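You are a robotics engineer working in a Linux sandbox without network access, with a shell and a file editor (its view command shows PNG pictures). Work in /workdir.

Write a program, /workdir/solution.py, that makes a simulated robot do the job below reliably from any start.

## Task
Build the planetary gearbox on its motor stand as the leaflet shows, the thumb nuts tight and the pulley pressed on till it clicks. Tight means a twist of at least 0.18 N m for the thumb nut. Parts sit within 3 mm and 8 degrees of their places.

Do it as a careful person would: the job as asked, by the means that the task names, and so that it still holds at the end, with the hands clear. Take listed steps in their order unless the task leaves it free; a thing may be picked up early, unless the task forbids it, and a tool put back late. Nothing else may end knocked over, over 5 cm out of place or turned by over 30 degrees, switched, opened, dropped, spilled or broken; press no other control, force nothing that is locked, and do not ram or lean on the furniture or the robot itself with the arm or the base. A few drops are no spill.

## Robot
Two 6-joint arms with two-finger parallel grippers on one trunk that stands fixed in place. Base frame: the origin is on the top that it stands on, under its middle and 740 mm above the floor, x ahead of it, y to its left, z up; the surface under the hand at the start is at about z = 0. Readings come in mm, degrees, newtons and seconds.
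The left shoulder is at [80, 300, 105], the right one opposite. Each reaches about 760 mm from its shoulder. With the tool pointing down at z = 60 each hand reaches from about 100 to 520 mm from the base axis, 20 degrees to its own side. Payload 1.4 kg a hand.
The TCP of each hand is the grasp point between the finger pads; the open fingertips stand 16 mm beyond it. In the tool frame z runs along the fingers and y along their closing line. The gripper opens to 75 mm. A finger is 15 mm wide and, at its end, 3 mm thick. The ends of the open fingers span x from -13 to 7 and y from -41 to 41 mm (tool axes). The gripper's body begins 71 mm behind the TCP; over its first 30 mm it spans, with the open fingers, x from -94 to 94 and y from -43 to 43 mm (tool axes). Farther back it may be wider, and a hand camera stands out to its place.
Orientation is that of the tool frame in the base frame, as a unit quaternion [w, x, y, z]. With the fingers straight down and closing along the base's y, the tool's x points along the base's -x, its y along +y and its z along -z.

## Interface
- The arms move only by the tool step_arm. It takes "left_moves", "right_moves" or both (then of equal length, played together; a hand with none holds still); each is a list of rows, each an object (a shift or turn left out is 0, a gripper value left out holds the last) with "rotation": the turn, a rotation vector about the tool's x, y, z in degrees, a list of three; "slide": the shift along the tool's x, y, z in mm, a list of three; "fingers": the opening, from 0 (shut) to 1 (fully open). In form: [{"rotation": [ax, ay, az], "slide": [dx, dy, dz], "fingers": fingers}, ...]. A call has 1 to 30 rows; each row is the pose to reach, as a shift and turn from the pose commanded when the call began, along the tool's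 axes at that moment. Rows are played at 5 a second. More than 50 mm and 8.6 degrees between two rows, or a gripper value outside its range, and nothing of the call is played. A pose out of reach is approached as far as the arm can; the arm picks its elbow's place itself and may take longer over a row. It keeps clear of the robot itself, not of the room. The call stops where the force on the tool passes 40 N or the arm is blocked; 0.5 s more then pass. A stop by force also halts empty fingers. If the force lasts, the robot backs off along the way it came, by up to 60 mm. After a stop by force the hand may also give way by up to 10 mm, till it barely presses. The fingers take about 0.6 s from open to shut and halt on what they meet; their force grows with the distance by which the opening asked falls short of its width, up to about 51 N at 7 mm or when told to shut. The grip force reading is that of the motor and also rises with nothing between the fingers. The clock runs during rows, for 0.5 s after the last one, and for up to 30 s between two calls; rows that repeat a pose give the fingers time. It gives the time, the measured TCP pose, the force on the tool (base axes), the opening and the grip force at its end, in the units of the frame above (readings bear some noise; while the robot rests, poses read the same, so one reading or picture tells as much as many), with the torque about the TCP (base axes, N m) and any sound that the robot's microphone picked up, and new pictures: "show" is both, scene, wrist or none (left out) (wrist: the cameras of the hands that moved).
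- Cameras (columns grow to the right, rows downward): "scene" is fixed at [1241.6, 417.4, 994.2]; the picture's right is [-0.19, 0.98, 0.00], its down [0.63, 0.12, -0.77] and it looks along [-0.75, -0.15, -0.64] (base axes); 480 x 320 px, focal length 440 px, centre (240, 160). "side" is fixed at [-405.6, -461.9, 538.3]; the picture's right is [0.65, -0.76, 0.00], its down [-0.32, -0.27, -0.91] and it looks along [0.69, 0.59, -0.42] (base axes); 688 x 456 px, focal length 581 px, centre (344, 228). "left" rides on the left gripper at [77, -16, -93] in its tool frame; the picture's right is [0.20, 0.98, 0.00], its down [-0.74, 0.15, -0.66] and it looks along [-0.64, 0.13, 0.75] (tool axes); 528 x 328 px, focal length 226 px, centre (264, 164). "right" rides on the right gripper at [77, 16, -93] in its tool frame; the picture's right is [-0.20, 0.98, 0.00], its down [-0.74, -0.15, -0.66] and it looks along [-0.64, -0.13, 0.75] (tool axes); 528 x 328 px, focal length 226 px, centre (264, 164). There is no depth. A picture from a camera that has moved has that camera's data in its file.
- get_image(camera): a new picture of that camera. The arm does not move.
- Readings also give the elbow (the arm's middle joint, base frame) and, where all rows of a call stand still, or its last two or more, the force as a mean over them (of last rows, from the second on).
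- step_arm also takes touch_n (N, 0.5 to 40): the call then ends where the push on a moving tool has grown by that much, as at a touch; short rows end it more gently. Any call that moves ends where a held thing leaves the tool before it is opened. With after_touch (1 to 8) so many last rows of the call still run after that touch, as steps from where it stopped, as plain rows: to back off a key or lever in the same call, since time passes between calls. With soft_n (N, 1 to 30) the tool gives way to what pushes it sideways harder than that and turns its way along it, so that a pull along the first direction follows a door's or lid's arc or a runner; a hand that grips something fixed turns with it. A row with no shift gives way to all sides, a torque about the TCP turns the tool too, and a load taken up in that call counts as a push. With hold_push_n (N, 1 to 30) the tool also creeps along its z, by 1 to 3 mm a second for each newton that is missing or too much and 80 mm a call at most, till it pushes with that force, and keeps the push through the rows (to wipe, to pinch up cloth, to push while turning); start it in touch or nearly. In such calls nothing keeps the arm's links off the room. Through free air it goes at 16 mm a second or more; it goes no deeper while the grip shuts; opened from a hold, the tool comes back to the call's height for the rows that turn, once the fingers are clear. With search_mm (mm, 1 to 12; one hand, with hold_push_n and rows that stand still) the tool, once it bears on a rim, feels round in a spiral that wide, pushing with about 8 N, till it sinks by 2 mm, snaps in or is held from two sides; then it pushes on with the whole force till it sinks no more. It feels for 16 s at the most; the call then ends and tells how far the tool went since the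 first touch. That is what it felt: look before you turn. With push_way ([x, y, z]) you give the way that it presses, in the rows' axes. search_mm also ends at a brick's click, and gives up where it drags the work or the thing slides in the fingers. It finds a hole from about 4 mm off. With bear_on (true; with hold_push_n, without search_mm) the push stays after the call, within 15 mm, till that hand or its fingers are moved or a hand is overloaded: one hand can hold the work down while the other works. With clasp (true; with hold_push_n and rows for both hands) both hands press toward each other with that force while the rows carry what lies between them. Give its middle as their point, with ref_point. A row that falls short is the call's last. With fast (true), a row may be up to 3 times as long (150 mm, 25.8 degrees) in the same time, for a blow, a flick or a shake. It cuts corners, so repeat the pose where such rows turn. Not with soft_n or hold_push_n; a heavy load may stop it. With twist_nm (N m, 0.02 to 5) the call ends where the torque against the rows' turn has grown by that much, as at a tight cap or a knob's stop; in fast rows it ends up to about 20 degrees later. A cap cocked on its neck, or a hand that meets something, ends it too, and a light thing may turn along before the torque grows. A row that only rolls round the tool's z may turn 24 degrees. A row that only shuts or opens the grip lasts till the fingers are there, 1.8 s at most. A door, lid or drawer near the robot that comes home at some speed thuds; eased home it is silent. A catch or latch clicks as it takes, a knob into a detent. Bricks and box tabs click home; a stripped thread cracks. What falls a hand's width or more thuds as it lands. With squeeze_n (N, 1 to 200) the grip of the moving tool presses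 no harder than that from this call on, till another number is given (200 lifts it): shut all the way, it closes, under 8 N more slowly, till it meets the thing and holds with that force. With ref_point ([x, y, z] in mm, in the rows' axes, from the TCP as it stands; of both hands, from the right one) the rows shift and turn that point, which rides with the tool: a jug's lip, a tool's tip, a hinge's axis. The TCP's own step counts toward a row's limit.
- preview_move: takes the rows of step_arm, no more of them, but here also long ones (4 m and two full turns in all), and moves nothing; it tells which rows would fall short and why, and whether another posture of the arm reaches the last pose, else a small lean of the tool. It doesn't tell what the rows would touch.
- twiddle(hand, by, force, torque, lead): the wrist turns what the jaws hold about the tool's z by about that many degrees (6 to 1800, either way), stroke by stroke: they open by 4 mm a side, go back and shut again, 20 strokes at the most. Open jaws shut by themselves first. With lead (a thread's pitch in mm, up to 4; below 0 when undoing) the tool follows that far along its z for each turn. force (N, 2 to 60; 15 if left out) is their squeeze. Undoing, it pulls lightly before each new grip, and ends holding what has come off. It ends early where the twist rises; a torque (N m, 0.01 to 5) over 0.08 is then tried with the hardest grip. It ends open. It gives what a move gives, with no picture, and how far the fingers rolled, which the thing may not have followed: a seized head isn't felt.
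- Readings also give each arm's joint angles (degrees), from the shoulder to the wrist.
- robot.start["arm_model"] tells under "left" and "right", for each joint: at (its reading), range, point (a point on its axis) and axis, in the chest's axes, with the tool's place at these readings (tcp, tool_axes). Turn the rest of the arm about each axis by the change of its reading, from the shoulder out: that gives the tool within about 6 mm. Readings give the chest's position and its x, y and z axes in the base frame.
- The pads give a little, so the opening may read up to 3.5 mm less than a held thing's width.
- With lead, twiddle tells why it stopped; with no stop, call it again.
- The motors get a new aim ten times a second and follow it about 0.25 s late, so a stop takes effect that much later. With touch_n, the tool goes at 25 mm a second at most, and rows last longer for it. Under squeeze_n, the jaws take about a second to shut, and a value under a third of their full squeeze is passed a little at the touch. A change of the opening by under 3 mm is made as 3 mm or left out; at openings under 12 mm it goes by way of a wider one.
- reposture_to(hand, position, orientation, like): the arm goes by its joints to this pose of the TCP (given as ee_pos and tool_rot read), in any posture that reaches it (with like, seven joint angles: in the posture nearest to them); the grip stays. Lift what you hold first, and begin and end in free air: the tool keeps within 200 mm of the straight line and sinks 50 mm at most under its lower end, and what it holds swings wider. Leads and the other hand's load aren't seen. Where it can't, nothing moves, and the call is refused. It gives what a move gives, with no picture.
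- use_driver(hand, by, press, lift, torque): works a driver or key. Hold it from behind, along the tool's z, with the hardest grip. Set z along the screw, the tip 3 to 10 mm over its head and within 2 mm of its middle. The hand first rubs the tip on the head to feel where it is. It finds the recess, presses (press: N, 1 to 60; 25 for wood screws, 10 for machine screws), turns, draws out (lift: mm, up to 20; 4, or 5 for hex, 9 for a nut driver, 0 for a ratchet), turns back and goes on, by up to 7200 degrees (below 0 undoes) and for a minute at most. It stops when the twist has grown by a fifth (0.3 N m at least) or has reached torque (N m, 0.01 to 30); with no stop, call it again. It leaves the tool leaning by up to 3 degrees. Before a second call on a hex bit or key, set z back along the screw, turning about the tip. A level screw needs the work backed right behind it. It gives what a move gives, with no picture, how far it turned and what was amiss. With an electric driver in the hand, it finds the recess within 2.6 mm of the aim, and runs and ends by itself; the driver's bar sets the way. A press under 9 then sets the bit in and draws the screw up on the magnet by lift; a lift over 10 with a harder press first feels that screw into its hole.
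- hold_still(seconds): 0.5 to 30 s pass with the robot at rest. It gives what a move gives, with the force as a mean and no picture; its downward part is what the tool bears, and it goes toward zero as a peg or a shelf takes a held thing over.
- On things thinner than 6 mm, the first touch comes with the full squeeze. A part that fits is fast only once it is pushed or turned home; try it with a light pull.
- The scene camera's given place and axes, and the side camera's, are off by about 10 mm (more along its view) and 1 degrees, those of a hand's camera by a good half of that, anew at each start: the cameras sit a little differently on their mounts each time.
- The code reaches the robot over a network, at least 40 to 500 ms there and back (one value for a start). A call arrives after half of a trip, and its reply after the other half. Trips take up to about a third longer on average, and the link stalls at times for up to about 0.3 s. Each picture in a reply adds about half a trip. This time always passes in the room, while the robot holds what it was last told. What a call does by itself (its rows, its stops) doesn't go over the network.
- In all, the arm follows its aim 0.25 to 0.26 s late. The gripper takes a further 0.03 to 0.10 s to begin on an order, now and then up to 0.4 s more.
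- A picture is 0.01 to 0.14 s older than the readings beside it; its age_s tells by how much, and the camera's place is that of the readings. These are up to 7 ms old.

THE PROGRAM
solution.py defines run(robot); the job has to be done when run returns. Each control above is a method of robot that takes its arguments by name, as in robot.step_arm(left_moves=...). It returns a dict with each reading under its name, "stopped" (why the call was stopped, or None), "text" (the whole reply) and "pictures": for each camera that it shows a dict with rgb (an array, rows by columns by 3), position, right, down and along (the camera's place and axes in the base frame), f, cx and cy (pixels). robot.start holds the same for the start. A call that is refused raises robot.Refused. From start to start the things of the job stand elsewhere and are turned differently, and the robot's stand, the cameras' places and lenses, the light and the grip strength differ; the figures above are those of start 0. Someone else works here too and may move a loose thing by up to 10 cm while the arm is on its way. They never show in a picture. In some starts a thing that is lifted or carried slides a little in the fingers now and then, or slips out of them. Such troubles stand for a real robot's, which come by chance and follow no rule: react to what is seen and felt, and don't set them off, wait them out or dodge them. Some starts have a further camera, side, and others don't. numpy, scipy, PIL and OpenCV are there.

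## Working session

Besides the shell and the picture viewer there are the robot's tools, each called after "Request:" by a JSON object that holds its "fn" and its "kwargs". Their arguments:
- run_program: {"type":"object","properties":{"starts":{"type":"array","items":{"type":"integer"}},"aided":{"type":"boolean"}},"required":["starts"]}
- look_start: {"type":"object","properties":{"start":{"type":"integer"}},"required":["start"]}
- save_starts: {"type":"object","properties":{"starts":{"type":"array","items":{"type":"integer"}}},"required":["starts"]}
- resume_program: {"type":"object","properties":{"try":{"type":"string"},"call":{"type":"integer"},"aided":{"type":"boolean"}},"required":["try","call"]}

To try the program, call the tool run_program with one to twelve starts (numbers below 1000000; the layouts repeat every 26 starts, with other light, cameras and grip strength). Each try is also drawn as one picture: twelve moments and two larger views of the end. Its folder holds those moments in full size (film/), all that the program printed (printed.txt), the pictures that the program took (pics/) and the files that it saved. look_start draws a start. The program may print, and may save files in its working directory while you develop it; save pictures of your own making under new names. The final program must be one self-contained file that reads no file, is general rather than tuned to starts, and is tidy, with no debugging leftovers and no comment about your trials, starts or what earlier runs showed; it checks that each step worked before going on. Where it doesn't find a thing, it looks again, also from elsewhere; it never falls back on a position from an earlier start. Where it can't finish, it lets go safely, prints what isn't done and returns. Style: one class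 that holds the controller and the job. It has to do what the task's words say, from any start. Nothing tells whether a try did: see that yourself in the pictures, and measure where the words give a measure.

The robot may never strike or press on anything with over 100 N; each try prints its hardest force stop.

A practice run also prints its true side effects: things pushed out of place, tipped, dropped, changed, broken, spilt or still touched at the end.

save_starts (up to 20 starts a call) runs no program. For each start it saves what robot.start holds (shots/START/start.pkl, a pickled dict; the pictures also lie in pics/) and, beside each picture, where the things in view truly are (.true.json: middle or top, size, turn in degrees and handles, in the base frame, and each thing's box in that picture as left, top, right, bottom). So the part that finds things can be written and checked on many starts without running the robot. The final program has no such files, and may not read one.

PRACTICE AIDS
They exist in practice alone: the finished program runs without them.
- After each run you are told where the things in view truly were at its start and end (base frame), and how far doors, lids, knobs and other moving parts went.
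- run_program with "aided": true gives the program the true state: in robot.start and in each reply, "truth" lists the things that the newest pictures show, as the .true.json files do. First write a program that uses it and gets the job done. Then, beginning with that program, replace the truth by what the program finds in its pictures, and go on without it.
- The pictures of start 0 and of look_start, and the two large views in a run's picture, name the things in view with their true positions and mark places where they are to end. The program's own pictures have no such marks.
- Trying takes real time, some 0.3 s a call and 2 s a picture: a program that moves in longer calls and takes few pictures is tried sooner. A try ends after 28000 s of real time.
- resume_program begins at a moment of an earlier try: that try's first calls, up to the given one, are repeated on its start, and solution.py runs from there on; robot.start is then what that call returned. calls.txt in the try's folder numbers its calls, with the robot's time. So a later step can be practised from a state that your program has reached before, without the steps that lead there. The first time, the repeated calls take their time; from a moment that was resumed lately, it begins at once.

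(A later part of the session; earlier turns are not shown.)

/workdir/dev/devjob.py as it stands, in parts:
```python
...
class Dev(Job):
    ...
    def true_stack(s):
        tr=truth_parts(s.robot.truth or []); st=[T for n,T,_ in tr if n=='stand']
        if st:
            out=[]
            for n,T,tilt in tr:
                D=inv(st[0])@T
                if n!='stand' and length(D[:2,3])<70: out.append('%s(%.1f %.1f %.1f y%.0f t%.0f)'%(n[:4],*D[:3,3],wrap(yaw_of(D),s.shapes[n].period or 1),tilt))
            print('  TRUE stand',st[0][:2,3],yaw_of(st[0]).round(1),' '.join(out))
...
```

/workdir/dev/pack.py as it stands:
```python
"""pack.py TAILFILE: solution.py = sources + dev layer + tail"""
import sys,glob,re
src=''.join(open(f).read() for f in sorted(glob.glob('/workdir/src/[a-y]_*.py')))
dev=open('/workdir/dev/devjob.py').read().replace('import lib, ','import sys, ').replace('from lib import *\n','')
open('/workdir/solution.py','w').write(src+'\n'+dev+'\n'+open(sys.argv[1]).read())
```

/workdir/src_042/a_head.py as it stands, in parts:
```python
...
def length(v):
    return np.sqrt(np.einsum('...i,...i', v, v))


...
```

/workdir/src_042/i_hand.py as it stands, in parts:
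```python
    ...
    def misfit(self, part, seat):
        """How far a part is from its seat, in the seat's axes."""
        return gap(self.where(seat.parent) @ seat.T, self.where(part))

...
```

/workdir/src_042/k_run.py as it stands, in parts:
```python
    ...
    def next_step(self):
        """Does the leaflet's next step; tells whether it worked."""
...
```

```bash
cd /workdir; cat > dev/tail_ring.py <<'E'
class Probe(Dev):
    def glide(s,arm,goal,speed=3.,**k):
        Dev.glide(s,arm,goal,speed,**k)
        if arm.load and s.seat.kind=='ring' and length(s.misfit(arm.load,s.seat)[:2])<10:
            s.robot.get_image(camera=arm.side); print('   lift %.1f'%s.misfit(arm.load,s.seat)[2],end=''); s.true_stack()
def run(robot):
    st=int(os.getcwd().split('start')[-1])
    j=Probe(robot,'/workdir/runs/042_start%d/ck_05.pkl'%st)
    try: j.next_step()
    except Exception: traceback.print_exc(file=sys.stdout,limit=-3)
E
python3 dev/pack.py dev/tail_ring.py; grep -n "FRICTION =" src/*.py
```

```text
src/c_hand.py:5:FRICTION = np.array([0.3, 0.8, 0.5, 0.6, 0.75, 0.45])  # degrees of command that a joint ignores
```

Request:
{"fn": "resume_program", "kwargs": {"try": "042_start81", "call": 163, "aided": true}}

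```text
start 81: the program ran to its end; ended at 455 s after 42 calls; force stops 0; side effects: none; picture: runs/043_start81/film.png
truly, at the start (base frame, mm): gearbox motor stand middle [202.0, -173.0, 61.0], turned -38.0 degrees; planet carrier middle [543.0, -396.0, 12.0], turned -35.0 degrees; sun gear middle [343.0, 16.0, 7.0], turned 12.0 degrees; planet gear middle [222.0, -73.0, 7.0], turned 23.0 degrees; planet gear middle [406.0, -134.0, 7.0], turned -60.0 degrees; planet gear middle [-30.0, 224.0, 7.0], turned 73.0 degrees; ring gear middle [322.0, -388.0, 12.0], turned 130.0 degrees; geared carrier plate middle [641.0, -348.0, 12.0], turned -4.0 degrees; planet carrier middle [595.0, -489.0, 12.0], turned -162.0 degrees; planet gear middle [-88.0, -72.0, 7.0], turned 138.0 degrees; planet gear middle [-9.0, 116.0, 7.0], turned -2.0 degrees; planet gear middle [262.0, -11.0, 7.0], turned 95.0 degrees; ring gear middle [478.0, -213.0, 12.0], turned 142.0 degrees; output plate middle [429.0, -485.0, 18.0], turned 167.0 degrees; gearbox cover middle [99.0, -119.0, 7.0], turned -138.0 degrees; ball bearing middle [226.0, 204.0, 5.0], turned 165.0 degrees
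truly, at the end (base frame, mm): gearbox motor stand middle [202.0, -173.0, 61.0], turned -38.0 degrees; planet carrier middle [212.0, -172.0, 68.0], turned 78.0 degrees; sun gear middle [211.0, -179.0, 68.0], turned -38.0 degrees; planet gear middle [216.0, -150.0, 68.0], turned 81.0 degrees; planet gear middle [182.0, -188.0, 68.0], turned -144.0 degrees; planet gear middle [-30.0, 224.0, 7.0], turned 73.0 degrees; ring gear middle [210.0, -186.0, 68.0], turned 82.0 degrees; geared carrier plate middle [641.0, -348.0, 12.0], turned -4.0 degrees; planet carrier middle [595.0, -489.0, 12.0], turned -162.0 degrees; planet gear middle [-88.0, -72.0, 7.0], turned 138.0 degrees; planet gear middle [-9.0, 116.0, 7.0], turned -2.0 degrees; planet gear middle [232.0, -200.0, 68.0], turned -142.0 degrees; ring gear middle [478.0, -213.0, 12.0], turned 142.0 degrees; output plate middle [429.0, -485.0, 18.0], turned 167.0 degrees; gearbox cover middle [99.0, -119.0, 7.0], turned -138.0 degrees; ball bearing middle [226.0, 204.0, 5.0], turned 165.0 degrees
 142.0 carr(0.6 0.4 56.0 y57 t0) sun(0.5 -0.2 61.0 y3 t0) plan(13.6 -26.7 61.0 y8 t0) plan(17.2 25.5 61.0 y7 t0) ring(0.2 0.3 106.0 y0 t1) plan(-29.1 2.0 61.0 y2 t0)
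    #186 sink 52.4 [-0.13 -0.89 51.12 -0.05 -0.27  0.18] 
   lift 42.5  TRUE stand [ 210.27 -179.46] 142.0 carr(0.6 0.4 56.0 y57 t0) sun(0.5 -0.2 61.0 y3 t0) plan(13.6 -26.7 61.0 y8 t0) plan(17.2 25.5 61.0 y7 t0) ring(0.8 -0.5 97.0 y0 t1) plan(-29.1 2.0 61.0 y2 t0)
    #188 sink 43.1 [-0.25 -0.95 42.48 -0.11 -0.06  0.31] 
   lift 34.5  TRUE stand [ 210.27 -179.46] 142.0 carr(0.6 0.4 56.0 y57 t0) sun(0.5 -0.2 61.0 y3 t0) plan(13.6 -26.7 61.0 y8 t0) plan(17.2 25.5 61.0 y7 t0) ring(-0.6 -0.3 89.0 y0 t1) plan(-29.1 2.0 61.0 y2 t0)
    #190 sink 34.5 [ 0.42  0.51 34.5  -0.13 -0.03 -0.16] 
   lift 25.7  TRUE stand [ 210.27 -179.46] 142.0 carr(0.6 0.4 56.0 y57 t0) sun(0.5 -0.2 61.0 y3 t0) plan(13.6 -26.7 61.0 y8 t0) plan(17.2 25.5 61.0 y7 t0) ring(0.2 0.3 81.0 y0 t1) plan(-29.1 2.0 61.0 y2 t0)
    #192 sink 26.5 [-0.13 -0.39 25.67 -0.09 -0.16  0.07] 
   lift 17.2  TRUE stand [ 210.27 -179.46] 142.0 carr(0.7 0.4 56.0 y56 t0) sun(-0.3 -0.8 61.0 y3 t0) plan(13.6 -26.7 61.0 y12 t0) plan(17.0 24.1 61.0 y-1 t0) ring(-0.6 -0.3 72.0 y0 t1) plan(-29.1 2.0 61.0 y1 t0)
    #194 sink 17.7 [ 0.12  0.19 17.24 -0.   -0.03  0.2 ] 
   lift 8.2  TRUE stand [ 210.27 -179.46] 142.0 carr(-0.1 -0.2 56.0 y56 t0) sun(-0.9 -0.0 61.0 y0 t0) plan(13.6 -26.7 61.0 y-15 t0) plan(17.8 24.7 61.0 y-1 t0) ring(-0.6 -0.3 63.0 y0 t1) plan(-29.8 2.8 61.0 y1 t0)
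    #196 sink 9.2 [ 0.16  0.42  8.15  0.13 -0.1   0.07] 
   lift 0.7  TRUE stand [ 210.27 -179.46] 142.0 carr(0.9 0.5 56.0 y55 t0) sun(-0.9 -0.0 61.0 y0 t0) plan(13.6 -26.7 61.0 y-15 t0) plan(17.8 24.7 61.0 y-2 t0) ring(0.1 -1.1 56.0 y0 t1) plan(-29.8 2.8 61.0 y1 t0)
    #198 sink 0.2 [ 0.    0.46  0.75  0.13 -0.1   0.07] 
   lift -0.4  TRUE stand [ 210.27 -179.46] 142.0 carr(0.1 -0.1 56.0 y55 t0) sun(-0.9 -0.0 61.0 y0 t0) plan(13.6 -26.7 61.0 y-15 t0) plan(17.8 24.7 61.0 y-2 t0) ring(-0.6 -0.3 56.0 y0 t0) plan(-29.8 2.8 61.0 y1 t0)
    #200 sink -3.0 [ 0.05  0.35 -0.37  0.07  0.11  0.21] 
    #201 seen [-0.08  0.3  -0.14 -0.11 -0.04 -0.22] true [0.01 0.64 0.   0.  ]
    #205 free [ 0.13  0.46  0.01 -0.09  0.09  0.02] true [0.01 0.64 0.   0.  ]
  TRUE stand [ 210.27 -179.46] 142.0 carr(-0.1 -0.2 56.0 y56 t0) sun(-0.3 -0.8 61.0 y0 t0) plan(13.6 -26.7 61.0 y14 t0) plan(17.0 24.1 61.0 y-1 t0) ring(-0.6 -0.3 56.0 y0 t0) plan(-29.8 2.8 61.0 y1 t0)
== 06 call 205 t=455 real 183 cpu 10
```

```bash
cd /workdir; head -16 runs/043_start81/printed.txt | cut -c1-260; cat runs/043_start81/calls.txt | sed -n 1,25p
```

```text
  grasp ring right at [ 317. -384.] cost 2.5 tilt 10 direct True q [-17.  13. 106.  61.  80. -80.]
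    width 9.0 inhand [-0.28  0.31  0.37  0.08  0.18 -0.37]
   lift 78.5  TRUE stand [ 210.27 -179.46] 142.0 carr(0.2 0.1 56.0 y-59 t0) sun(0.5 -0.2 61.0 y4 t0) plan(15.2 -25.5 61.0 y12 t0) plan(14.4 25.9 61.0 y14 t0) ring(-0.4 1.1 134.0 y0 t1) plan(-30.9 -0.6 61.0 y-15 t0)
   lift 68.2  TRUE stand [ 210.27 -179.46] 142.0 carr(0.6 0.4 56.0 y57 t0) sun(0.5 -0.2 61.0 y3 t0) plan(13.6 -26.7 61.0 y8 t0) plan(17.2 25.5 61.0 y7 t0) ring(-1.2 0.5 123.0 y0 t1) plan(-29.1 2.0 61.0 y2 t0)
   look 66 BAD ['planet 0.14 c1.00 s3 e0.4 x1.3', 'planet 0.26 c1.00 s0 e0.5 x1.1']
    #179 line up [ 1.06  0.51 68.26  0.26 -0.28  0.04] true [ 1.    0.78 67.    0.  ]
   lift 68.5  TRUE stand [ 210.27 -179.46] 142.0 carr(0.6 0.4 56.0 y57 t0) sun(0.5 -0.2 61.0 y3 t0) plan(13.6 -26.7 61.0 y8 t0) plan(17.2 25.5 61.0 y7 t0) ring(0.2 0.3 124.0 y0 t1) plan(-29.1 2.0 61.0 y2 t0)
   look 67 BAD ['planet 0.16 c1.00 s3 e0.4 x1.3', 'planet 0.22 c1.00 s0 e0.5 x1.1']
    #182 line up [ 0.48  0.16 68.41  0.16 -0.18 -0.18] true [ 0.15 -0.35 68.    0.  ]
   lift 60.4  TRUE stand [ 210.27 -179.46] 142.0 carr(0.6 0.4 56.0 y57 t0) sun(0.5 -0.2 61.0 y3 t0) plan(13.6 -26.7 61.0 y8 t0) plan(17.2 25.5 61.0 y7 t0) ring(-0.6 -0.3 115.0 y0 t0) plan(-29.1 2.0 61.0 y2 t0)
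    #184 sink 60.4 [ 0.46  0.65 60.36  0.14 -0.09  0.07] 
   lift 51.1  TRUE stand [ 210.27 -179.46] 142.0 carr(0.6 0.4 56.0 y57 t0) sun(0.5 -0.2 61.0 y3 t0) plan(13.6 -26.7 61.0 y8 t0) plan(17.2 25.5 61.0 y7 t0) ring(0.2 0.3 106.0 y0 t1) plan(-29.1 2.0 61.0 y2 t0)
    #186 sink 52.4 [-0.13 -0.89 51.12 -0.05 -0.27  0.18] 
   lift 42.5  TRUE stand [ 210.27 -179.46] 142.0 carr(0.6 0.4 56.0 y57 t0) sun(0.5 -0.2 61.0 y3 t0) plan(13.6 -26.7 61.0 y8 t0) plan(17.2 25.5 61.0 y7 t0) ring(0.8 -0.5 97.0 y0 t1) plan(-29.1 2.0 61.0 y2 t0)
    #188 sink 43.1 [-0.25 -0.95 42.48 -0.11 -0.06  0.31] 
   lift 34.5  TRUE stand [ 210.27 -179.46] 142.0 carr(0.6 0.4 56.0 y57 t0) sun(0.5 -0.2 61.0 y3 t0) plan(13.6 -26.7 61.0 y8 t0) plan(17.2 25.5 61.0 y7 t0) ring(-0.6 -0.3 89.0 y0 t1) plan(-29.1 2.0 61.0 y2 t0)
1 5.3 s step_arm
2 5.6 s get_image
3 9.4 s step_arm
4 9.7 s get_image
5 12.5 s step_arm
6 12.8 s get_image
7 16.5 s step_arm
8 16.8 s get_image
9 23.3 s step_arm
10 28.9 s step_arm
11 29.2 s get_image
12 32.6 s step_arm
13 32.9 s get_image
14 36.3 s step_arm
15 36.6 s get_image
16 44.5 s step_arm
17 45.5 s step_arm
18 45.8 s get_image
19 48.7 s step_arm
20 49.0 s get_image
21 51.8 s step_arm
22 52.1 s get_image
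23 54.9 s step_arm
24 55.2 s get_image
25 60.4 s step_arm
```

```bash
cd /workdir; cat src/c_hand.py src/e_filter.py; cat dev/body.py | head -30
```

```text
# ---------------------------------------------------------------- the robot

JOINTS = [0, 1, 3, 4, 5, 6]
FRICTION = np.array([0.3, 0.8, 0.5, 0.6, 0.75, 0.45])  # degrees of command that a joint ignores
STIFFNESS = np.array([80, 80, 80, 10, 10, 10]) * 1000.  # N mm a radian
SAG = np.array([0.1, 0.4, 0.6, 0.6, 0.2, 0.2])  # degrees by which a joint may give unread as the arm stretches
FULL_OPENING, FULL_SQUEEZE = 75., 200
TILTS = (-36, -28, -15, 0, 10, 20, 30, 38, 45)
DRAWN_IN, REARED = (-25., 112., 82., 90., 0.), (-25., 72., 84., 90., 0.)  # postures of all joints but the first
DOWN = np.diag([-1., 1., -1., 1.])
# Sections of a finger in the tool frame: z, back and front x, inner and outer y.
FINGER = np.array([[-63, -84.4, 0.0, 3.9, 29.3], [-51, -67.0, 4.4, 3.2, 25.1], [-36, -51.2, 6.4, 2.4, 17.1],
                   [-21, -37.5, 6.0, 1.3, 11.0], [-9, -26.7, 5.5, 0.6, 7.0], [-1, -19.8, 5.8, 0.2, 5.6],
                   [5, -14.2, 5.8, 0, 4.5], [10, -9.7, 5.9, 0, 3.6], [15, -5.0, 5.8, 0, 2.7]])
TIP = np.array([0.4, 0., 15.])
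PINCH = np.array([-1.5, 0., 10.])
# Spheres (x, y, z, radius) round the gripper's body, and round the mast between the arms.
GRIPPER = np.array([[-44, 0, -130, 42], [-44, 0, -90, 32], [25, 0, -115, 16]]
                   + [[x, y, -82, 22] for x in (-74, -44, -12) for y in (-28, 0, 28)], float)
MAST = np.array([[*p, 25, 27] for p in circle(27, n=8)] + [[0, 0, 75, 45]]
                + [[-0.3 * (z - 70), 0, z, 30] for z in range(110, 660, 25)], float)
FOOT = np.array([48., 98., 62.])  # half the size of the box round an arm's foot, and its height
# The coarse hulls by which the robot keeps a hand off itself: spheres on the hand (the camera's as on the right one)
# and on a finger, and rods (two ends and a radius) on the mast.
HAND_HULL = np.array([[-49, 0, -191, 46], [-26, 0, -79, 49], [-82, -27, -74, 24], [-82, 27, -74, 24],
                      [87, 17, -111, 19], [88, 32, -102, 7]], float)
FINGER_HULL = np.array([[-5, -1, -12, 21], [-2, 15, -56, 19], [-61, -2, -60, 38]], float)
MAST_HULL = np.array([[-3, 0, 30, -3, 0, 32, 48], [10, 0, 77, -219, 0, 591, 16]], float)


def finger_rings(opening):
    rings = np.array([[[back, inner, z], [front, inner, z], [front, outer, z], [back, 0.8 * outer + 0.2 * inner, z]]
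                      for z, back, front, inner, outer in FINGER]) + (0, opening / 2, 0)
    return rings, (rings * (1, -1, 1))[:, ::-1]


@functools.cache
def finger_spheres(opening):
    """Points on both fingers' surfaces, closer together towards the tips."""
    spheres = []
    for z in np.r_[np.arange(-63, -20, 7), np.arange(-16, 0, 4), 3, 6, 9, 12, 15]:
        back, front, inner, outer = (np.interp(z, FINGER[:, 0], FINGER[:, c]) for c in range(1, 5))
        radius = (outer - inner) / 2
        middle = opening / 2 + inner + radius
        row = np.linspace(back + radius, front - radius, int((front - back) / (radius + 1.5)) + 1)
        spheres += [[x, side * middle, min(z, TIP[2] - radius), radius] for x in row for side in (-1, 1)]
    return np.array(spheres)


def leant(tilt):
    """The tool's turn when it points down, leant about its closing line so that it reaches farther."""
    return DOWN @ pose([0, 0, 0, 0, -np.radians(tilt), 0])


def holds_of(shape):
    """The tool's poses in a part's frame, grouped by width; poses alike by the part's symmetry share a number."""
    corners, holds = finger_rings(0)[0].reshape(-1, 3), []
    for width in sorted({grip[4] for grip in shape.grips}):
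        opening, rows, keys = min(width + 14, FULL_OPENING), [], {}
        fingers = finger_spheres(round(opening))
        for (x, y, z, turn, _, cost), tilt in itertools.product([g for g in shape.grips if g[4] == width], TILTS):
            lean = leant(tilt) @ place(*-PINCH)
            T = place(x, y, z - apply(lean, corners)[:, 2].min(), turn - 90) @ lean
            back = turn - turn % shape.period if shape.period else turn
            key = (*np.round(place(yaw=-back)[:2, :2] @ (x, y) + 0.001), z, turn - back, tilt)
            if (shape.tree.query(apply(T, fingers[:, :3]))[0] - fingers[:, 3]).min() > 0.8:
                rows.append((T, tilt, cost, shape.height - z, keys.setdefault(key, len(keys))))
        T, tilt, cost, depth, alike = map(np.array, zip(*rows))
        holds.append(Record(T=T, tilt=tilt, cost=cost, depth=depth.max(), alike=alike, width=width, opening=opening))
    return holds


def within_row_limits(start, poses, pace):
    """The poses, with more put before any that is farther off than one row may go, and which pose each leads to."""
    rows, sources = [], []
    for i, (before, after) in enumerate(zip([start, *poses], poses)):
        step = gap(before, after)
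        count = int(max(length(step[:3]) / 49, np.degrees(length(step[3:])) / 8.4) / pace) + 1
        rows += list(before @ pose(np.linspace(0, 1, count + 1)[1:, None] * step))
        sources += [i] * count
    return np.array(rows), sources


def chain(arm, q):
    """How each link is displaced from the arm model's posture, at joint angles q."""
    angle = np.radians(q - arm.at)[..., None, None]
    R = np.eye(3) + np.sin(angle) * arm.cross + (1 - np.cos(angle)) * (arm.cross @ arm.cross)
    T = np.zeros(R.shape[:-2] + (4, 4))
    T[..., :3, :3], T[..., 3, 3] = R, 1
    T[..., :3, 3] = arm.pivots - (R @ arm.pivots[..., None])[..., 0]
    for j in range(1, 6):
        T[..., j, :, :] = T[..., j - 1, :, :] @ T[..., j, :, :]
    return T


def hand_hull(arm, q, opening):
    """The centres and radii of the hand's coarse hull at joint angles q."""
    finger = FINGER_HULL + (0, opening / 2, 0, 0)
    spheres = np.vstack([HAND_HULL * (1, np.sign(arm.told[1, 3]), 1, 1), finger, finger * (1, -1, 1, 1)])
    return apply(chain(arm, q)[..., 5, :, :] @ arm.home, spheres[:, :3]), spheres[:, 3]


def arm_hull(arm, q):
    """The rods round an arm's foot, shoulder and upper arm at joint angles q."""
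    links = chain(arm, q) @ inv(chain(arm, np.zeros(6))) @ arm.foot
    rods = [(arm.foot, (0, -69, 37), (0, 69, 37), 39), (arm.foot, (0, 0, 96), (0, 0, 98), 54),
            (links[..., 0, :, :], (-17, -9, 130), (22, 0, 98), 39),
            (links[..., 1, :, :], (24, 0, 112), (-7, 0, 351), 37)]
    return [(*np.moveaxis(apply(T, np.array([a, b], float)), -2, 0), radius) for T, a, b, radius in rods]


def from_rod(points, a, b, radius):
    offsets, way = points - a[..., None, :], (b - a)[..., None, :]
    along = np.clip((offsets * way).sum(-1) / (way * way).sum(-1), 0, 1)
    return length(offsets - along[..., None] * way) - radius


def joint_twists(arm, links, about):
    """How the point about moves and the tool turns for a radian of each joint."""
    axes = (links[..., :3, :3] @ arm.axes[..., None])[..., 0]
    pivots = (links[..., :3, :3] @ arm.pivots[..., None])[..., 0] + links[..., :3, 3]
    return np.swapaxes(np.concatenate([np.cross(axes, about[..., None, :] - pivots), axes], -1), -1, -2)


def solve_joints(arm, goals, q, low, high, firmness=200., rounds=25):
    """Joint angles for tool poses, begun at q, and by how much they miss; firmness weighs the turn."""
    q = np.clip(np.broadcast_to(q, goals.shape[:-2] + (6,)), low, high)
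    weights = np.array([1, 1, 1, firmness, firmness, firmness])
    for _ in range(rounds):
        links = chain(arm, q)
        T = links[..., 5, :, :] @ arm.home
        miss = (T[..., :3, :3] @ gap(T, goals).reshape(q.shape[:-1] + (2, 3, 1))[..., 0].swapaxes(-1, -2))
        miss = miss.swapaxes(-1, -2).reshape(q.shape) * weights
        if np.abs(miss).max() < 0.01:
            break
        J = joint_twists(arm, links, T[..., :3, 3]) * weights[:, None]
        pull = (miss[..., None, :] @ J)[..., 0, :]
        J = J * ~(((q <= low) & (pull < 0)) | ((q >= high) & (pull > 0)))[..., None, :]
        Jt = np.swapaxes(J, -1, -2)
        damping = (20 + 10 * length(miss))[..., None, None] * np.eye(6)
        step = np.degrees(np.linalg.solve(Jt @ J + damping, Jt @ miss[..., None]))[..., 0]
        q = np.clip(q + step / np.maximum(1, np.abs(step).max(-1, keepdims=True) / 25), low, high)
    return q, length(miss)


# ---------------------------------------------------------------- the job

SLOTS = 44
CELL = 10.
HOVER = 14.
HANDY = 600.  # up to how far from an arm's foot any part can be gripped
BRIM, OVERHEAD = 20., 290.  # how far things beside the mat may jut over its edge, and how high they mostly are
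SEATED = 2.6  # a part that seems no higher than this over its seat is home
# How a part may have shifted unnoticed since it was last seen.
ON_MAT, IN_SEAT = np.diag(spread(2, 2, 0, 0, 0, 3)), np.diag(spread(0.2, 0.2, 0.2, 0.2, 0.2, 2))
GRID = np.stack(np.meshgrid(np.arange(-700, 1000, CELL), np.arange(-1100, 1100, CELL), [0.], indexing='ij'), -1)[:, :, 0]


def cell_of(points):
    cells = np.round((points[..., :2] - GRID[0, 0, :2]) / CELL).astype(int)
    return tuple(np.moveaxis(np.clip(cells, 0, np.array(GRID.shape[:2]) - 1), -1, 0))


class Job:
    """The controller and the job. A step that may be tried anew raises RuntimeError, a vain search LookupError."""

    def __init__(self, robot):
        self.robot = robot
        self.shapes = {kind: build_shape(entry) for kind, entry in catalogue().items()}
        self.holds = {kind: holds_of(shape) for kind, shape in self.shapes.items()}
        self.covariance = np.zeros((6 * SLOTS, 6 * SLOTS))
        self.troubles = (RuntimeError, ValueError, cv2.error, robot.Refused)
        self.nodes, self.parts, self.built, self.stand, self.seat = [], [], [], None, None
        self.active, self.heard, self.spent, self.node_count, self.heading = None, '', set(), 0, 0.
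        self.mat = np.zeros(GRID.shape[:2], bool)
        self.sharpness, self.searched = np.zeros((2,) + self.mat.shape)
        self.off_mat = np.zeros(self.mat.shape)
        self.random = np.random.default_rng(0)
        self.arms = [self.make_arm(side, robot.start) for side in ('left', 'right')]
        self.note(robot.start)

    def make_arm(self, side, start):
        model, chest = start['arm_model'][side], np.array(start['chest position'])
        pivots, axes = np.array(model['point'])[JOINTS] + chest, unit(np.array(model['axis'])[JOINTS])
        low, high = np.array(model['range'])[JOINTS].T
        low[2] = 10
        foot = place(*pivots[0, :2])
        told = inv(self.read_pose(start, side)) @ make_view(start['pictures'][side]).told
        at = np.array(model['at'])[JOINTS]
        return self.add_node(
            np.eye(4), None, (0.5, 0.5, 0.5, 0.2, 0.2, 0.2), side=side, at=at, q=at, pivots=pivots, axes=axes,
            cross=cross_matrix(axes), low=low, high=high, foot=foot, told=told, mount=told, load=None,
            home=axes_pose(model['tool_axes'], model['tcp'] + chest), command=self.read_pose(start, side),
            mat_colour=np.array([-0.27, -0.16]),
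            base=self.add_node(foot, None, (8, 8, 6, 0.3, 0.3, 0.3)),
            wrist=self.add_node(np.eye(4), None, (1.2, 1, 2, 0.4, 0.4, 0.4)),
            zeros=self.add_node(None, None, (1, 0.7, 0.7, 2.5, 2.5, 3.5), angles=np.zeros(6)))

    # -- the filter: every node is a pose relative to its parent, or an arm's joint zeros

    def add_node(self, T, parent, sigmas, **more):
        slot = min(set(range(SLOTS)) - {node.slot for node in self.nodes})
        self.node_count += 1
        node = Record(number=self.node_count, slot=slot, span=slice(6 * slot, 6 * slot + 6), T=T, parent=parent, **more)
        self.nodes.append(node)
        self.reset(node, spread(*sigmas) if T is not None else np.radians(sigmas) ** 2)
        return node

    def reset(self, node, variances):
        self.covariance[node.span] = self.covariance[:, node.span] = 0
        self.covariance[node.span, node.span] = np.diag(variances)

    def loosen(self, node, *sigmas):
        self.covariance[node.span, node.span] += np.diag(spread(*sigmas))

    def links(self, arm, q):
        return arm.base.T @ inv(arm.foot) @ chain(arm, q + arm.zeros.angles)

    def tool(self, arm, q):
        """Where the tool truly is at the joint readings q."""
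        return self.links(arm, q)[..., 5, :, :] @ arm.home @ arm.wrist.T @ arm.T

    def joints(self, arm, goals, q, margin=0.5, **options):
        """The joint readings at which the tool is truly at the goals, and by how much it misses."""
        zeros = arm.zeros.angles
        goals = arm.foot @ inv(arm.base.T) @ goals @ inv(arm.wrist.T @ arm.T)
        q, miss = solve_joints(arm, goals, q + zeros, arm.low + zeros + margin, arm.high + zeros - margin, **options)
        return q - zeros, miss

    def where(self, node):
        if node is None:
            return np.eye(4)
        return self.tool(node, node.q) if node in self.arms else self.where(node.parent) @ node.T

    def twists(self, node):
        """How each of the filter's states moves a node, in the base frame."""
        J = np.zeros((6, 6 * SLOTS)) if node is None or node in self.arms else self.twists(node.parent)
        if node is not None:
            J[:, node.span] = adjoint(self.where(node))
        if node in self.arms:
            J[:, node.wrist.span] = J[:, node.span]
            J[:, node.base.span] = adjoint(node.base.T)
            J[:, node.zeros.span] = joint_twists(node, self.links(node, node.q), np.zeros(3))
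        return J

    def relation(self, frame, node):
        """A node's pose in a frame (or for an arm, in its camera's), and how the states move it there."""
        origin, W = self.where(frame) @ getattr(frame, 'mount', np.eye(4)), self.where(node)
        return inv(origin) @ W, adjoint(inv(W)) @ (self.twists(node) - self.twists(frame))

    def absorb(self, frame, node, measured, info, force=0.):
        """Updates all states by one measurement of a node's pose in a frame."""
        total = np.zeros(6 * SLOTS)
        for _ in range(4):
            T, J = self.relation(frame, node)
            PJ = self.covariance @ J.T
            gain = PJ @ inv(np.eye(6) + info @ J @ PJ)
            steps = (gain @ (force + info @ (gap(T, measured) + J @ total)) - total).reshape(-1, 6)
            total += steps.ravel()
            poses = pose(steps)
            for other in self.nodes:
                if other.T is None:
                    other.angles = other.angles + np.degrees(steps[other.slot])
                else:
                    other.T = other.T @ poses[other.slot]
            if np.abs(steps).max() < 2:
                break
        self.covariance -= gain @ info @ PJ.T
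        self.covariance = (self.covariance + self.covariance.T) / 2

    def anchor(self, node, parent, turn=0.):
        """Hands a node to another parent, or turns it about its axis, keeping what is known of it."""
        W = self.where(node) @ place(yaw=turn)
        F = np.eye(6 * SLOTS)
        F[node.span] = adjoint(inv(W)) @ (self.twists(node) - self.twists(parent))
        self.covariance = F @ self.covariance @ F.T
        node.T, node.parent = inv(self.where(parent)) @ W, parent

    def assume(self, frame, node, T, *sigmas):
        self.absorb(frame, node, T, np.diag(1 / spread(*sigmas)))

    def add_part(self, kind, T, parent=None, sigmas=(150, 150, 0.05, 0.05, 0.05, 10)):
        part = self.add_node(T, parent, sigmas, kind=kind, shape=self.shapes[kind],
                             turn_known=False, sharpest=0., told_apart=0., misses=0, slack=ON_MAT)
        self.parts.append(part)
        return part

    def forget(self, part):
        self.reset(part, np.zeros(6))
        self.parts.remove(part)
        self.nodes.remove(part)

    def loose(self, kind=None):
        return [part for part in self.parts if part.parent is None and kind in (None, part.kind)]

import sys; sys.path.insert(0,'/workdir/dev')
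from devjob import *
import re
class R: 
    start={}; Refused=Exception
def load(run,st,tag): return Dev(R(),'/workdir/runs/%03d_start%d/ck_%s.pkl'%(run,st,tag))
def data(st,run=33):
    j=load(run,st,'probe'); arm=j.arms[st%2]; P=pickle.load(open('/workdir/runs/%03d_start%d/probe.pkl'%(run,st),'rb'))
    free,pairs=[],[]
    for op,path,text,oq in P:
        m=re.search(r'fall short: row ([\d, ]+) \(row (\d+): ([^;]*);',text)
        n=int(m.group(2))-1 if m else len(path)
        free+=[(op,*q) for q in path[4:n]]
        if m and 'body' in m.group(3) and 'joint' not in m.group(3) and n>5: pairs.append((op,*path[n-1],*path[n]))
    return j,arm,np.array(free),np.array(pairs)
if __name__=='__main__':
  for st in 0,1:
    j,arm,free,pairs=data(st); print(len(free),len(pairs))
    def dist(q,op):
        c,r=j.arm_spheres(arm,q); f=finger_spheres(round(op))[::3]; c=np.concatenate([c,apply(j.tool(arm,q),f[:,:3])],1); r=np.r_[r,f[:,3]]
        fx=j.fixed_spheres(arm); d=length(c[:,5:,None]-fx[:,:3])-r[5:,None]-fx[:,3]
        d2=length(c[:,10:,None]-c[:,None,:4])-r[10:,None]-32
        return np.c_[d[:,:,:3].min((1,2)),d[:,:,3:3+len(MAST)].min((1,2)),d[:,:,3+len(MAST):].min((1,2)),d2.min((1,2))]
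    for op in 14,47,75:
        p=pairs[pairs[:,0]==op]; D=dist((p[:,1:7]+p[:,7:])/2,op)
        for k,name in enumerate(('own','mast','other','upper')):
            i=D.argmin(1)==k
            if i.any(): print(op,name,i.sum(),np.percentile(D[i,k],[0,5,25,50,75,95,100]).round())
```

```bash
cd /workdir; cat src/f_see.py src/h_find.py
```

```text
    # -- seeing

    def picture(self, arm):
        view = make_view(self.robot.get_image(camera=arm.side)['pictures'][arm.side])
        view.read, view.q = arm.read, arm.q
        return view

    def look(self, arm, view=None):
        """Measures all parts that the hand's camera shows and finds new ones; gives those measured."""
        view = view or self.picture(arm)
        view.arm, view.fits = arm, {}
        mask_hand(view, arm.mount, arm.width)
        spheres = np.vstack([self.fixed_spheres(arm), np.column_stack(self.arm_spheres(arm, arm.q))[:4]])
        mask_spheres(view, apply(inv(self.where(arm) @ arm.mount), spheres[:, :3]), spheres[:, 3] + 8)
        view.labels, arm.mat_colour = colour_labels(view, arm.mat_colour)
        if self.built:
            self.follow_gearbox(view)
        camera = self.where(arm) @ arm.mount
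        order = sorted(self.parts, key=lambda p: (p is not arm.load,
                                                  length(gap(camera, self.where(p))[:3]) / p.shape.radius))
        seen = [part for part in order if self.track(view, part)]
        seen += self.discover(view, seen)
        for pair in itertools.combinations(self.loose(), 2):
            first, second = sorted(pair, key=lambda part: (part is self.stand, part.sharpest))
            if first in self.parts and length(gap(first.T, second.T)[:2]) < min(first.shape.radius, second.shape.radius):
                self.forget(first)
        self.chart(view)
        return [part for part in seen if part in self.parts]

    def blockers(self, view, part, T):
        """The parts that may hide some of this one, with their poses in the camera's frame."""
        def cone(shape, pose_):
            middle = apply(pose_, np.array([[0, 0, shape.height / 2]]))[0]
            return unit(middle), np.hypot(shape.radius, shape.height / 2) / length(middle)

        back = inv(self.where(view.arm) @ view.arm.mount)
        way, size = cone(part.shape, T)
        others = [(other.shape, back @ self.where(other)) for other in self.parts if other.slot != part.slot]
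        return [(shape, B) for shape, B in others if length(cone(shape, B)[0] - way) < size + cone(shape, B)[1]
                and length(B[:3, 3]) < length(T[:3, 3]) + shape.radius + part.shape.radius + 60]

    def match(self, view, part):
        """Fits a part's model near where it is expected; None where too little of it is in sight."""
        shape = part.shape
        T, J = self.relation(view.arm, part)
        scale = view.focal / length(T[:3, 3])
        if scale < 0.22 or in_sight(view, apply(T, shape.skin))[0].mean() < 0.2:
            return None
        blockers = self.blockers(view, part, T)
        doubt = J @ self.covariance @ J.T + part.slack + np.diag(spread(0.15, 0.15, 0.15, 0.15, 0.15, 0.15))
        turns = [0.]
        if shape.period and not part.turn_known:
            turns = wrap(np.arange(0, shape.period, max(7.5, 5 / scale)), shape.period)
            doubt[5] = doubt[:, 5] = 0
            doubt[5, 5] = np.radians(6) ** 2
        every = max(1, round(1 / scale))
        G = np.c_[np.eye(2), -T[:2, 3] / T[2, 3]] @ T[:3, :3] * view.focal / T[2, 3]
        scatter = G @ doubt[:3, :3] @ G.T + np.eye(2)
        reach = int(np.clip(3.5 * np.linalg.eigvalsh(scatter)[1] ** 0.5, 4, 45))
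        shifts = np.stack(np.meshgrid(*[np.arange(-reach, reach + 1)] * 2), -1)
        unlikely = 0.008 * (shifts @ inv(scatter) * shifts).sum(-1)

        def edges(A):
            i = contour(shape, A, every)
            i = i[unhidden(view, A, shape.points[i], [(shape, A)] + blockers)]
            return shape.points[i], shape.ways[i], shape.weights[i] * min(1, 0.6 * scale * every)

        trials = []
        for turn in turns:
            points, ways, weights = edges(T @ place(yaw=turn))
            if len(points) >= 20:
                pixels, normals = edge_pixels(view, T @ place(yaw=turn), points, ways)
                scores = shift_scores(view, pixels, normals, weights, reach) - unlikely
                trials.append((scores.max(), turn, shifts.reshape(-1, 2)[scores.argmax()]))
        fits = []
        for _, turn, shift in sorted(trials, key=lambda trial: -trial[0])[:3]:
            R, back = place(yaw=turn), adjoint(place(yaw=-turn))
            fit = Record(T=T @ pose(doubt[:, :3] @ G.T @ inv(scatter) @ shift) @ R)
            for widths in (2.5 * min(1, scale + 0.3), 1.5), (1.1, 0.8):
                model = edges(fit.T)
                if len(model[0]) < 20:
                    break
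                fit = fit_edges(view, fit.T, *model, T @ R, inv(back @ doubt @ back.T), widths)
            else:
                skin = shape.skin[unhidden(view, fit.T, shape.skin, blockers)]
                labels = view.labels[in_sight(view, apply(fit.T, skin))[1]]
                fit.exposed = len(skin) / len(shape.skin)
                fitting = labels != MAT if part.parent else np.isin(labels, [PLAIN] + KINDRED[shape.colour])
                fit.coloured, fit.pure = np.array([fitting.sum(), (labels == shape.colour).sum()]) / max(len(skin), 1)
                fit.turn, fit.scale, fit.points = turn, scale, model[0]
                fit.merit = fit.score - 0.002 * fit.surprise
                fit.good = (fit.score > (0.3 if part.parent else 0.4) and fit.coloured > 0.55
                            and (fit.surprise < 45 or fit.merit > 0.5))
                fits.append(fit)
        best = max(fits, key=lambda f: f.merit, default=None)
        return best if best and best.exposed > 0.15 else None

    def accept(self, view, part, fit):
        """Takes a fit into the filter, allowing for the errors that all its edges share."""
        shape, ray = part.shape, unit(inv(fit.T)[:3, 3])
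        blur = (0.15 + 0.12 / fit.scale) / fit.scale
        shared = np.diag([blur] * 3 + [blur / shape.radius] * 3) ** 2
        shared[:3, :3] += np.outer(ray, ray) * (0.8 * blur * length(fit.T[:3, 3]) / shape.radius) ** 2
        if shape.period and not part.turn_known:
            self.anchor(part, part.parent, fit.turn)
            self.loosen(part, 0, 0, 0, 0, 0, 10)
            needed = 1.25 if shape.radius < 20 else 0.5
            part.turn_known = fit.scale > needed and fit.exposed > 0.6
        soften = inv(np.eye(6) + fit.info @ shared)
        info, force = soften @ fit.info, soften @ fit.force
        T, J = self.relation(view.arm, part)
        pull = force + info @ gap(T, fit.T)

        def evidence(share):
            doubt = J @ self.covariance @ J.T + share * part.slack
            widened = np.eye(6) + info @ doubt
            return pull @ doubt @ inv(widened) @ pull - np.log(np.linalg.det(widened)) - 6 * (share > 0)

        fit.shifted = max((0, 0.03, 0.2, 1, 5), key=evidence)
        self.covariance[part.span, part.span] += fit.shifted * part.slack
        self.absorb(view.arm, part, fit.T, info, force)
        part.sharpest, part.misses = max(part.sharpest, fit.scale * fit.exposed), 0
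        part.score = fit.score

    def mistaken(self, view, part, fit):
        """Whether a like kind fits a loose part better, once it shows more sharply than when it was last told apart."""
        if part.parent or part is self.stand or fit.scale * fit.exposed < 1.2 * part.told_apart:
            return False
        part.told_apart = fit.scale * fit.exposed
        rivals = [self.match(view, Record(**dict(vars(part), shape=shape, turn_known=False)))
                  for shape in self.shapes.values() if shape is not part.shape
                  and shape.colour in KINDRED[part.shape.colour] and 0.75 < shape.radius / part.shape.radius < 1.33]
        return any(f and f.good and f.merit + 0.2 * f.pure > fit.merit + 0.2 * fit.pure + 0.05 for f in rivals)

    def track(self, view, part):
        """Measures a known part; a loose one that is plainly not where it was is forgotten."""
        if part.parent in self.arms and part.parent is not view.arm:
            return False
        fit = view.fits[part.slot] = self.match(view, part)
        if fit and fit.good and self.mistaken(view, part, fit):
            self.trace('MISTAKEN ' + part.kind)
            self.forget(part)
        elif fit and fit.good:
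            self.accept(view, part, fit)
            return True
        elif fit and fit.exposed > 0.6 and fit.scale > 0.5 * min(part.sharpest, 1):
            part.misses += 1
            if part.parent is None and part is not self.stand and (fit.scale > 0.8 or part.misses > 1):
                self.forget(part)
        return False

    def follow_gearbox(self, view):
        """Where the gearbox's top fits badly, tries whether the stand has been dragged, and goes with the best fit."""
        top = [part for part in self.built if part.shape.radius > 50][-1]
        first = self.match(view, top)
        if not first or first.scale < 0.6 or first.exposed < 0.3 or first.merit > 0.5:
            return
        before, covariance, trials = self.stand.T, self.covariance.copy(), []
        self.loosen(self.stand, 10, 10, 0, 0, 0, 4)
        for turn in range(-48, 49, 8):
            self.stand.T = before @ place(yaw=turn)
            fit = self.match(view, top)
            if fit and fit.good and fit.merit > max(first.merit + 0.12, 0.42):
                trials.append((fit, self.stand.T))
        if trials:
            fit, self.stand.T = max(trials, key=lambda trial: trial[0].merit)
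            self.trace('DRAGGED %.2f %.2f' % (first.merit, fit.merit), gap(before, self.stand.T))
            self.accept(view, top, fit)
        else:
            self.stand.T, self.covariance = before, covariance

    def blobs(self, view, seen):
        """The patches on the mat that no measured part explains, nearest first."""
        back = inv(self.where(view.arm) @ view.arm.mount)
        known = outline_mask(view, [apply(back @ self.where(part), part.shape.hull) for part in seen], 2)
        usable, found = view.free & ~known, []
        for mask in [view.labels != MAT] + [view.labels == colour for colour in (RED, ORANGE, YELLOW, BLUE)]:
            mask = np.uint8(mask & usable)
            for outline in cv2.findContours(mask, cv2.RETR_CCOMP, cv2.CHAIN_APPROX_SIMPLE)[0]:
                hull = cv2.convexHull(outline)
                area = cv2.contourArea(hull)
                if not 20 < area < 60000 or cv2.contourArea(outline, True) > 0:
                    continue
                inside = cv2.fillConvexPoly(np.zeros_like(mask), hull, 1)
                around = (cv2.dilate(inside, np.ones((9, 9), np.uint8)) > cv2.dilate(inside, np.ones((5, 5), np.uint8)))
                if (around & usable & (view.labels == MAT)).sum() < 0.5 * around.sum():
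                    continue
                shares = np.bincount(view.labels[(inside & mask) > 0], minlength=6) * (0, 0.6, 1, 1, 1, 1)
                moments = cv2.moments(hull)
                middle = np.array([moments['m10'], moments['m01']]) / area
                found.append(Record(colour=shares.argmax(), middle=middle, hull=hull[:, 0], inside=inside > 0))
        return sorted(found, key=lambda blob: blob.middle[1])

    def discover(self, view, seen):
        """Tries every kind of fitting colour and size on each unexplained patch."""
        new = []
        for blob in self.blobs(view, seen):
            camera = self.where(view.arm) @ view.arm.mount
            rays = unit(np.c_[np.vstack([blob.middle, blob.hull]) - view.centre, [view.focal] * (len(blob.hull) + 1)])
            rays = rays @ camera[:3, :3].T
            if rays[0, 2] > -0.15 or len(self.nodes) >= SLOTS:
                continue
            angle = np.ptp(rays @ unit(np.cross(rays[0], (0, 0, 1))))
            trials = []
            for kind, shape in self.shapes.items():
                distance = (min(shape.height / 2, 30) - camera[2, 3]) / rays[0, 2]
                size = angle * distance / shape.radius / 2
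                spot = place(*(camera[:3, 3] + rays[0] * distance)[:2])
                taken = any(length(gap(self.where(p), spot)[:2]) < p.shape.radius for p in seen + new)
                if blob.colour in KINDRED[shape.colour] and 0.6 < size < 1.35 and not taken:
                    doubt = 2 + 0.02 * distance + 0.15 * shape.radius
                    part = self.trial_part(view, kind, spot, doubt)
                    fit = self.match(view, part)
                    self.forget(part)
                    if fit and fit.good and fit.exposed > 0.6:
                        outline = outline_mask(view, [apply(fit.T, shape.hull[shape.hull[:, 2] <= DECK])]) & view.free
                        overlap = (outline & blob.inside).sum() / (outline | blob.inside).sum()
                        if overlap > np.clip(1 - fit.score, 0.4, 0.55):
                            trials.append((fit.score + overlap + 0.3 * fit.pure, kind, spot, fit))
            if trials:
                new += self.admit(view, *max(trials, key=lambda trial: trial[0])[1:], seen + new)
        return new

    def trial_part(self, view, kind, spot, doubt):
        """A part on the mat about where the camera's ray meets it, however unsure the camera's pose is."""
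        part = self.add_part(kind, spot)
        T = self.relation(view.arm, part)[0]
        ray = unit(inv(T)[:3, 3])
        info = np.zeros((6, 6))
        info[:3, :3] = (np.eye(3) - np.outer(ray, ray)) / doubt ** 2
        self.absorb(view.arm, part, T, info)
        return part

    def admit(self, view, kind, spot, fit, seen):
        """Enters a newly found part in place of any unconfirmed one that it overlaps."""
        if kind == 'stand' and self.stand:
            if self.stand in seen or fit.scale < 0.5:
                return []
            part = self.stand
            fit.turn = wrap(yaw_of(spot) + fit.turn - yaw_of(part.T), 120)
            fit = self.refind_stand(view, spot, fit.turn)
            if not fit:
                return []
        else:
            part = self.add_part(kind, spot)
        self.accept(view, part, fit)
        for other in self.loose():
            if other is not part and other not in seen and other is not self.stand and \
                    length(gap(other.T, part.T)[:2]) < max(other.shape.radius, part.shape.radius) + 8:
                if other.sharpest > 1.5 * fit.scale and not other.misses and kind != 'stand':
                    self.forget(part)
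                    return []
                self.forget(other)
        if kind == 'stand':
            self.stand = part
        return [part]

    def refind_stand(self, view, spot, turn):
        """Fits the stand, with all that is on it, at a spot that it has been moved to."""
        before, covariance = self.stand.T, self.covariance.copy()
        self.stand.T = place(*spot[:2, 3], yaw=yaw_of(before) + turn)
        self.reset(self.stand, spread(15, 15, 0.05, 0.05, 0.05, 8))
        fit = self.match(view, self.stand)
        if fit and fit.good:
            return fit
        self.stand.T, self.covariance = before, covariance
        return None

    def chart(self, view):
        """Notes where the picture shows the mat; the hands keep over it, away from walls and the leaflet."""
        back = inv(self.where(view.arm) @ view.arm.mount)
        cells = apply(back, GRID.reshape(-1, 3)).reshape(GRID.shape)
        shown, pixels = in_sight(view, cells)
        hulls = [apply(back @ self.where(part), part.shape.hull) for part in self.parts]
        shown &= ~outline_mask(view, [h for h in hulls if h[:, 2].min() > 10], 2)[pixels]
        scale = view.focal / length(cells) * shown
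        better = (scale > 0.2) & (scale > 0.8 * self.sharpness)
        self.mat[better] = (view.labels[pixels] == MAT)[better]
        self.sharpness = np.maximum(self.sharpness, scale)
        view.free = cv2.erode(np.uint8(view.free), np.ones((25, 25)), borderValue=0) > 0
        self.searched = np.maximum(self.searched, scale * view.free[pixels])
        between_arms = (np.abs(GRID[..., :2] - (120, 0)) < (140, 300)).all(-1)
        clear = self.mat | (length(GRID) < 90) | (between_arms & (self.sharpness == 0))
        for spot, radius in [(arm.foot, 130) for arm in self.arms] + [(p.T, p.shape.radius + 15) for p in self.loose()]:
            clear |= length(GRID - spot[:3, 3]) < radius
        clear = cv2.morphologyEx(np.uint8(clear), cv2.MORPH_CLOSE, cv2.getStructuringElement(cv2.MORPH_ELLIPSE, (13, 13)))
        outside, inside = (cv2.distanceTransform(mask, cv2.DIST_L2, 5) for mask in (1 - clear, clear))
        self.off_mat = CELL * (outside - inside)

    # -- finding the parts

    def wake(self):
        """Lifts both hands, finds how each camera sits on its hand and takes a first look."""
        for arm in self.arms:
            first = make_view(self.robot.start['pictures'][arm.side])
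            shots, q, first.read, first.q = [(first, arm.width)], arm.q, arm.read, arm.q
            lifted = self.joints(arm, place(x=-10, z=50) @ self.where(arm), q, margin=3, firmness=25.)[0]
            for goal, opening in (lifted, 42), (np.r_[q[0], DRAWN_IN], 14):
                self.play(arm, np.vstack([self.steps_between(arm, self.aimed(arm), goal, 20, 5), [goal] * 4]), opening)
                shots.append((self.picture(arm), arm.width))
            arm.mount = find_mount(shots, arm.told)
            arm.shots = shots
        for arm in self.arms:
            for view, arm.width in arm.shots:
                self.set_reading(arm, view.read, view.q)
                self.look(arm, view)
            arm.sight = view
            del arm.shots

    @staticmethod
    def lookouts():
        """Postures from which the camera overlooks the mat, near the arm's foot and farther out."""
        postures = [(*DRAWN_IN[:4], roll) for roll in (-80, 0, 80)]
        postures += [(5, 88, 76, 90, 0), (32, 60, 62, 90, 0), (55, 35, 52, 90, 0)]
        return np.array([[heading, *posture] for heading in np.arange(-140, 141, 20) for posture in postures], float)

    def look_elsewhere(self, wanted_scale, near=None):
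        """Looks from where most of the mat shows more sharply than so far; False where nothing is left."""
        cells, searched = GRID[::3, ::3].reshape(-1, 3), self.searched[::3, ::3].ravel()
        reach = np.min([length(cells - arm.foot[:3, 3]) for arm in self.arms], 0)
        worth = np.where(self.sharpness > 0.2, self.off_mat < 0, 0.3)[::3, ::3].ravel() * np.clip((800 - reach) / 200, 0, 1)
        if near is not None:
            worth = worth * (1 + 8 * np.exp(-(length(cells - near) / 150) ** 2))
        options = []
        for arm in self.arms:
            qs = self.lookouts()
            qs = qs[[(arm.side, *q) not in self.spent for q in qs]]
            clear, overhang = self.room(arm, np.vstack([qs, arm.q]), arm.width if arm.load else 14)
            qs = qs[(clear[:-1] > 15) & (overhang[:-1] < max(12, overhang[-1] - 15))]
            seen = apply(inv(self.tool(arm, qs) @ arm.mount), cells)
            scale = np.minimum(arm.sight.focal / length(seen), wanted_scale) * in_sight(arm.sight, seen)[0]
            gains = (np.maximum(scale ** 3 - searched ** 3, 0) * worth).sum(1) / wanted_scale ** 3
            options += [(gain / (1 + np.abs(q - arm.q).max() / 150), arm, q) for gain, q in zip(gains, qs)]
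        gain, arm, q = max(options, key=lambda option: option[0], default=(0, None, None))
        if gain < 3:
            return False
        self.spent.add((arm.side, *q))
        self.make_way(arm, q)
        self.travel(arm, q, None if arm.load else 14)
        self.look(arm)
        return True

    def look_for(self, name, found, near=None):
        """Looks round, first near a spot and then ever more closely, till found() holds."""
        for again, scale in enumerate((0.6, 0.6, 0.8)):
            if not found() and (again or near is not None):
                self.searched[:], self.spent = 0, set()
            while not found() and self.look_elsewhere(scale, near):
                pass
        if not found():
            raise LookupError('no %s was found' % name)

    def survey(self):
        for _ in range(24):
            complete = all(len(self.loose(kind)) >= shape.count for kind, shape in self.shapes.items())
            if (complete and len(self.spent) >= 6) or not self.look_elsewhere(0.6):
                break
        self.look_for('motor stand', lambda: self.stand)
        self.built = [self.stand]
```

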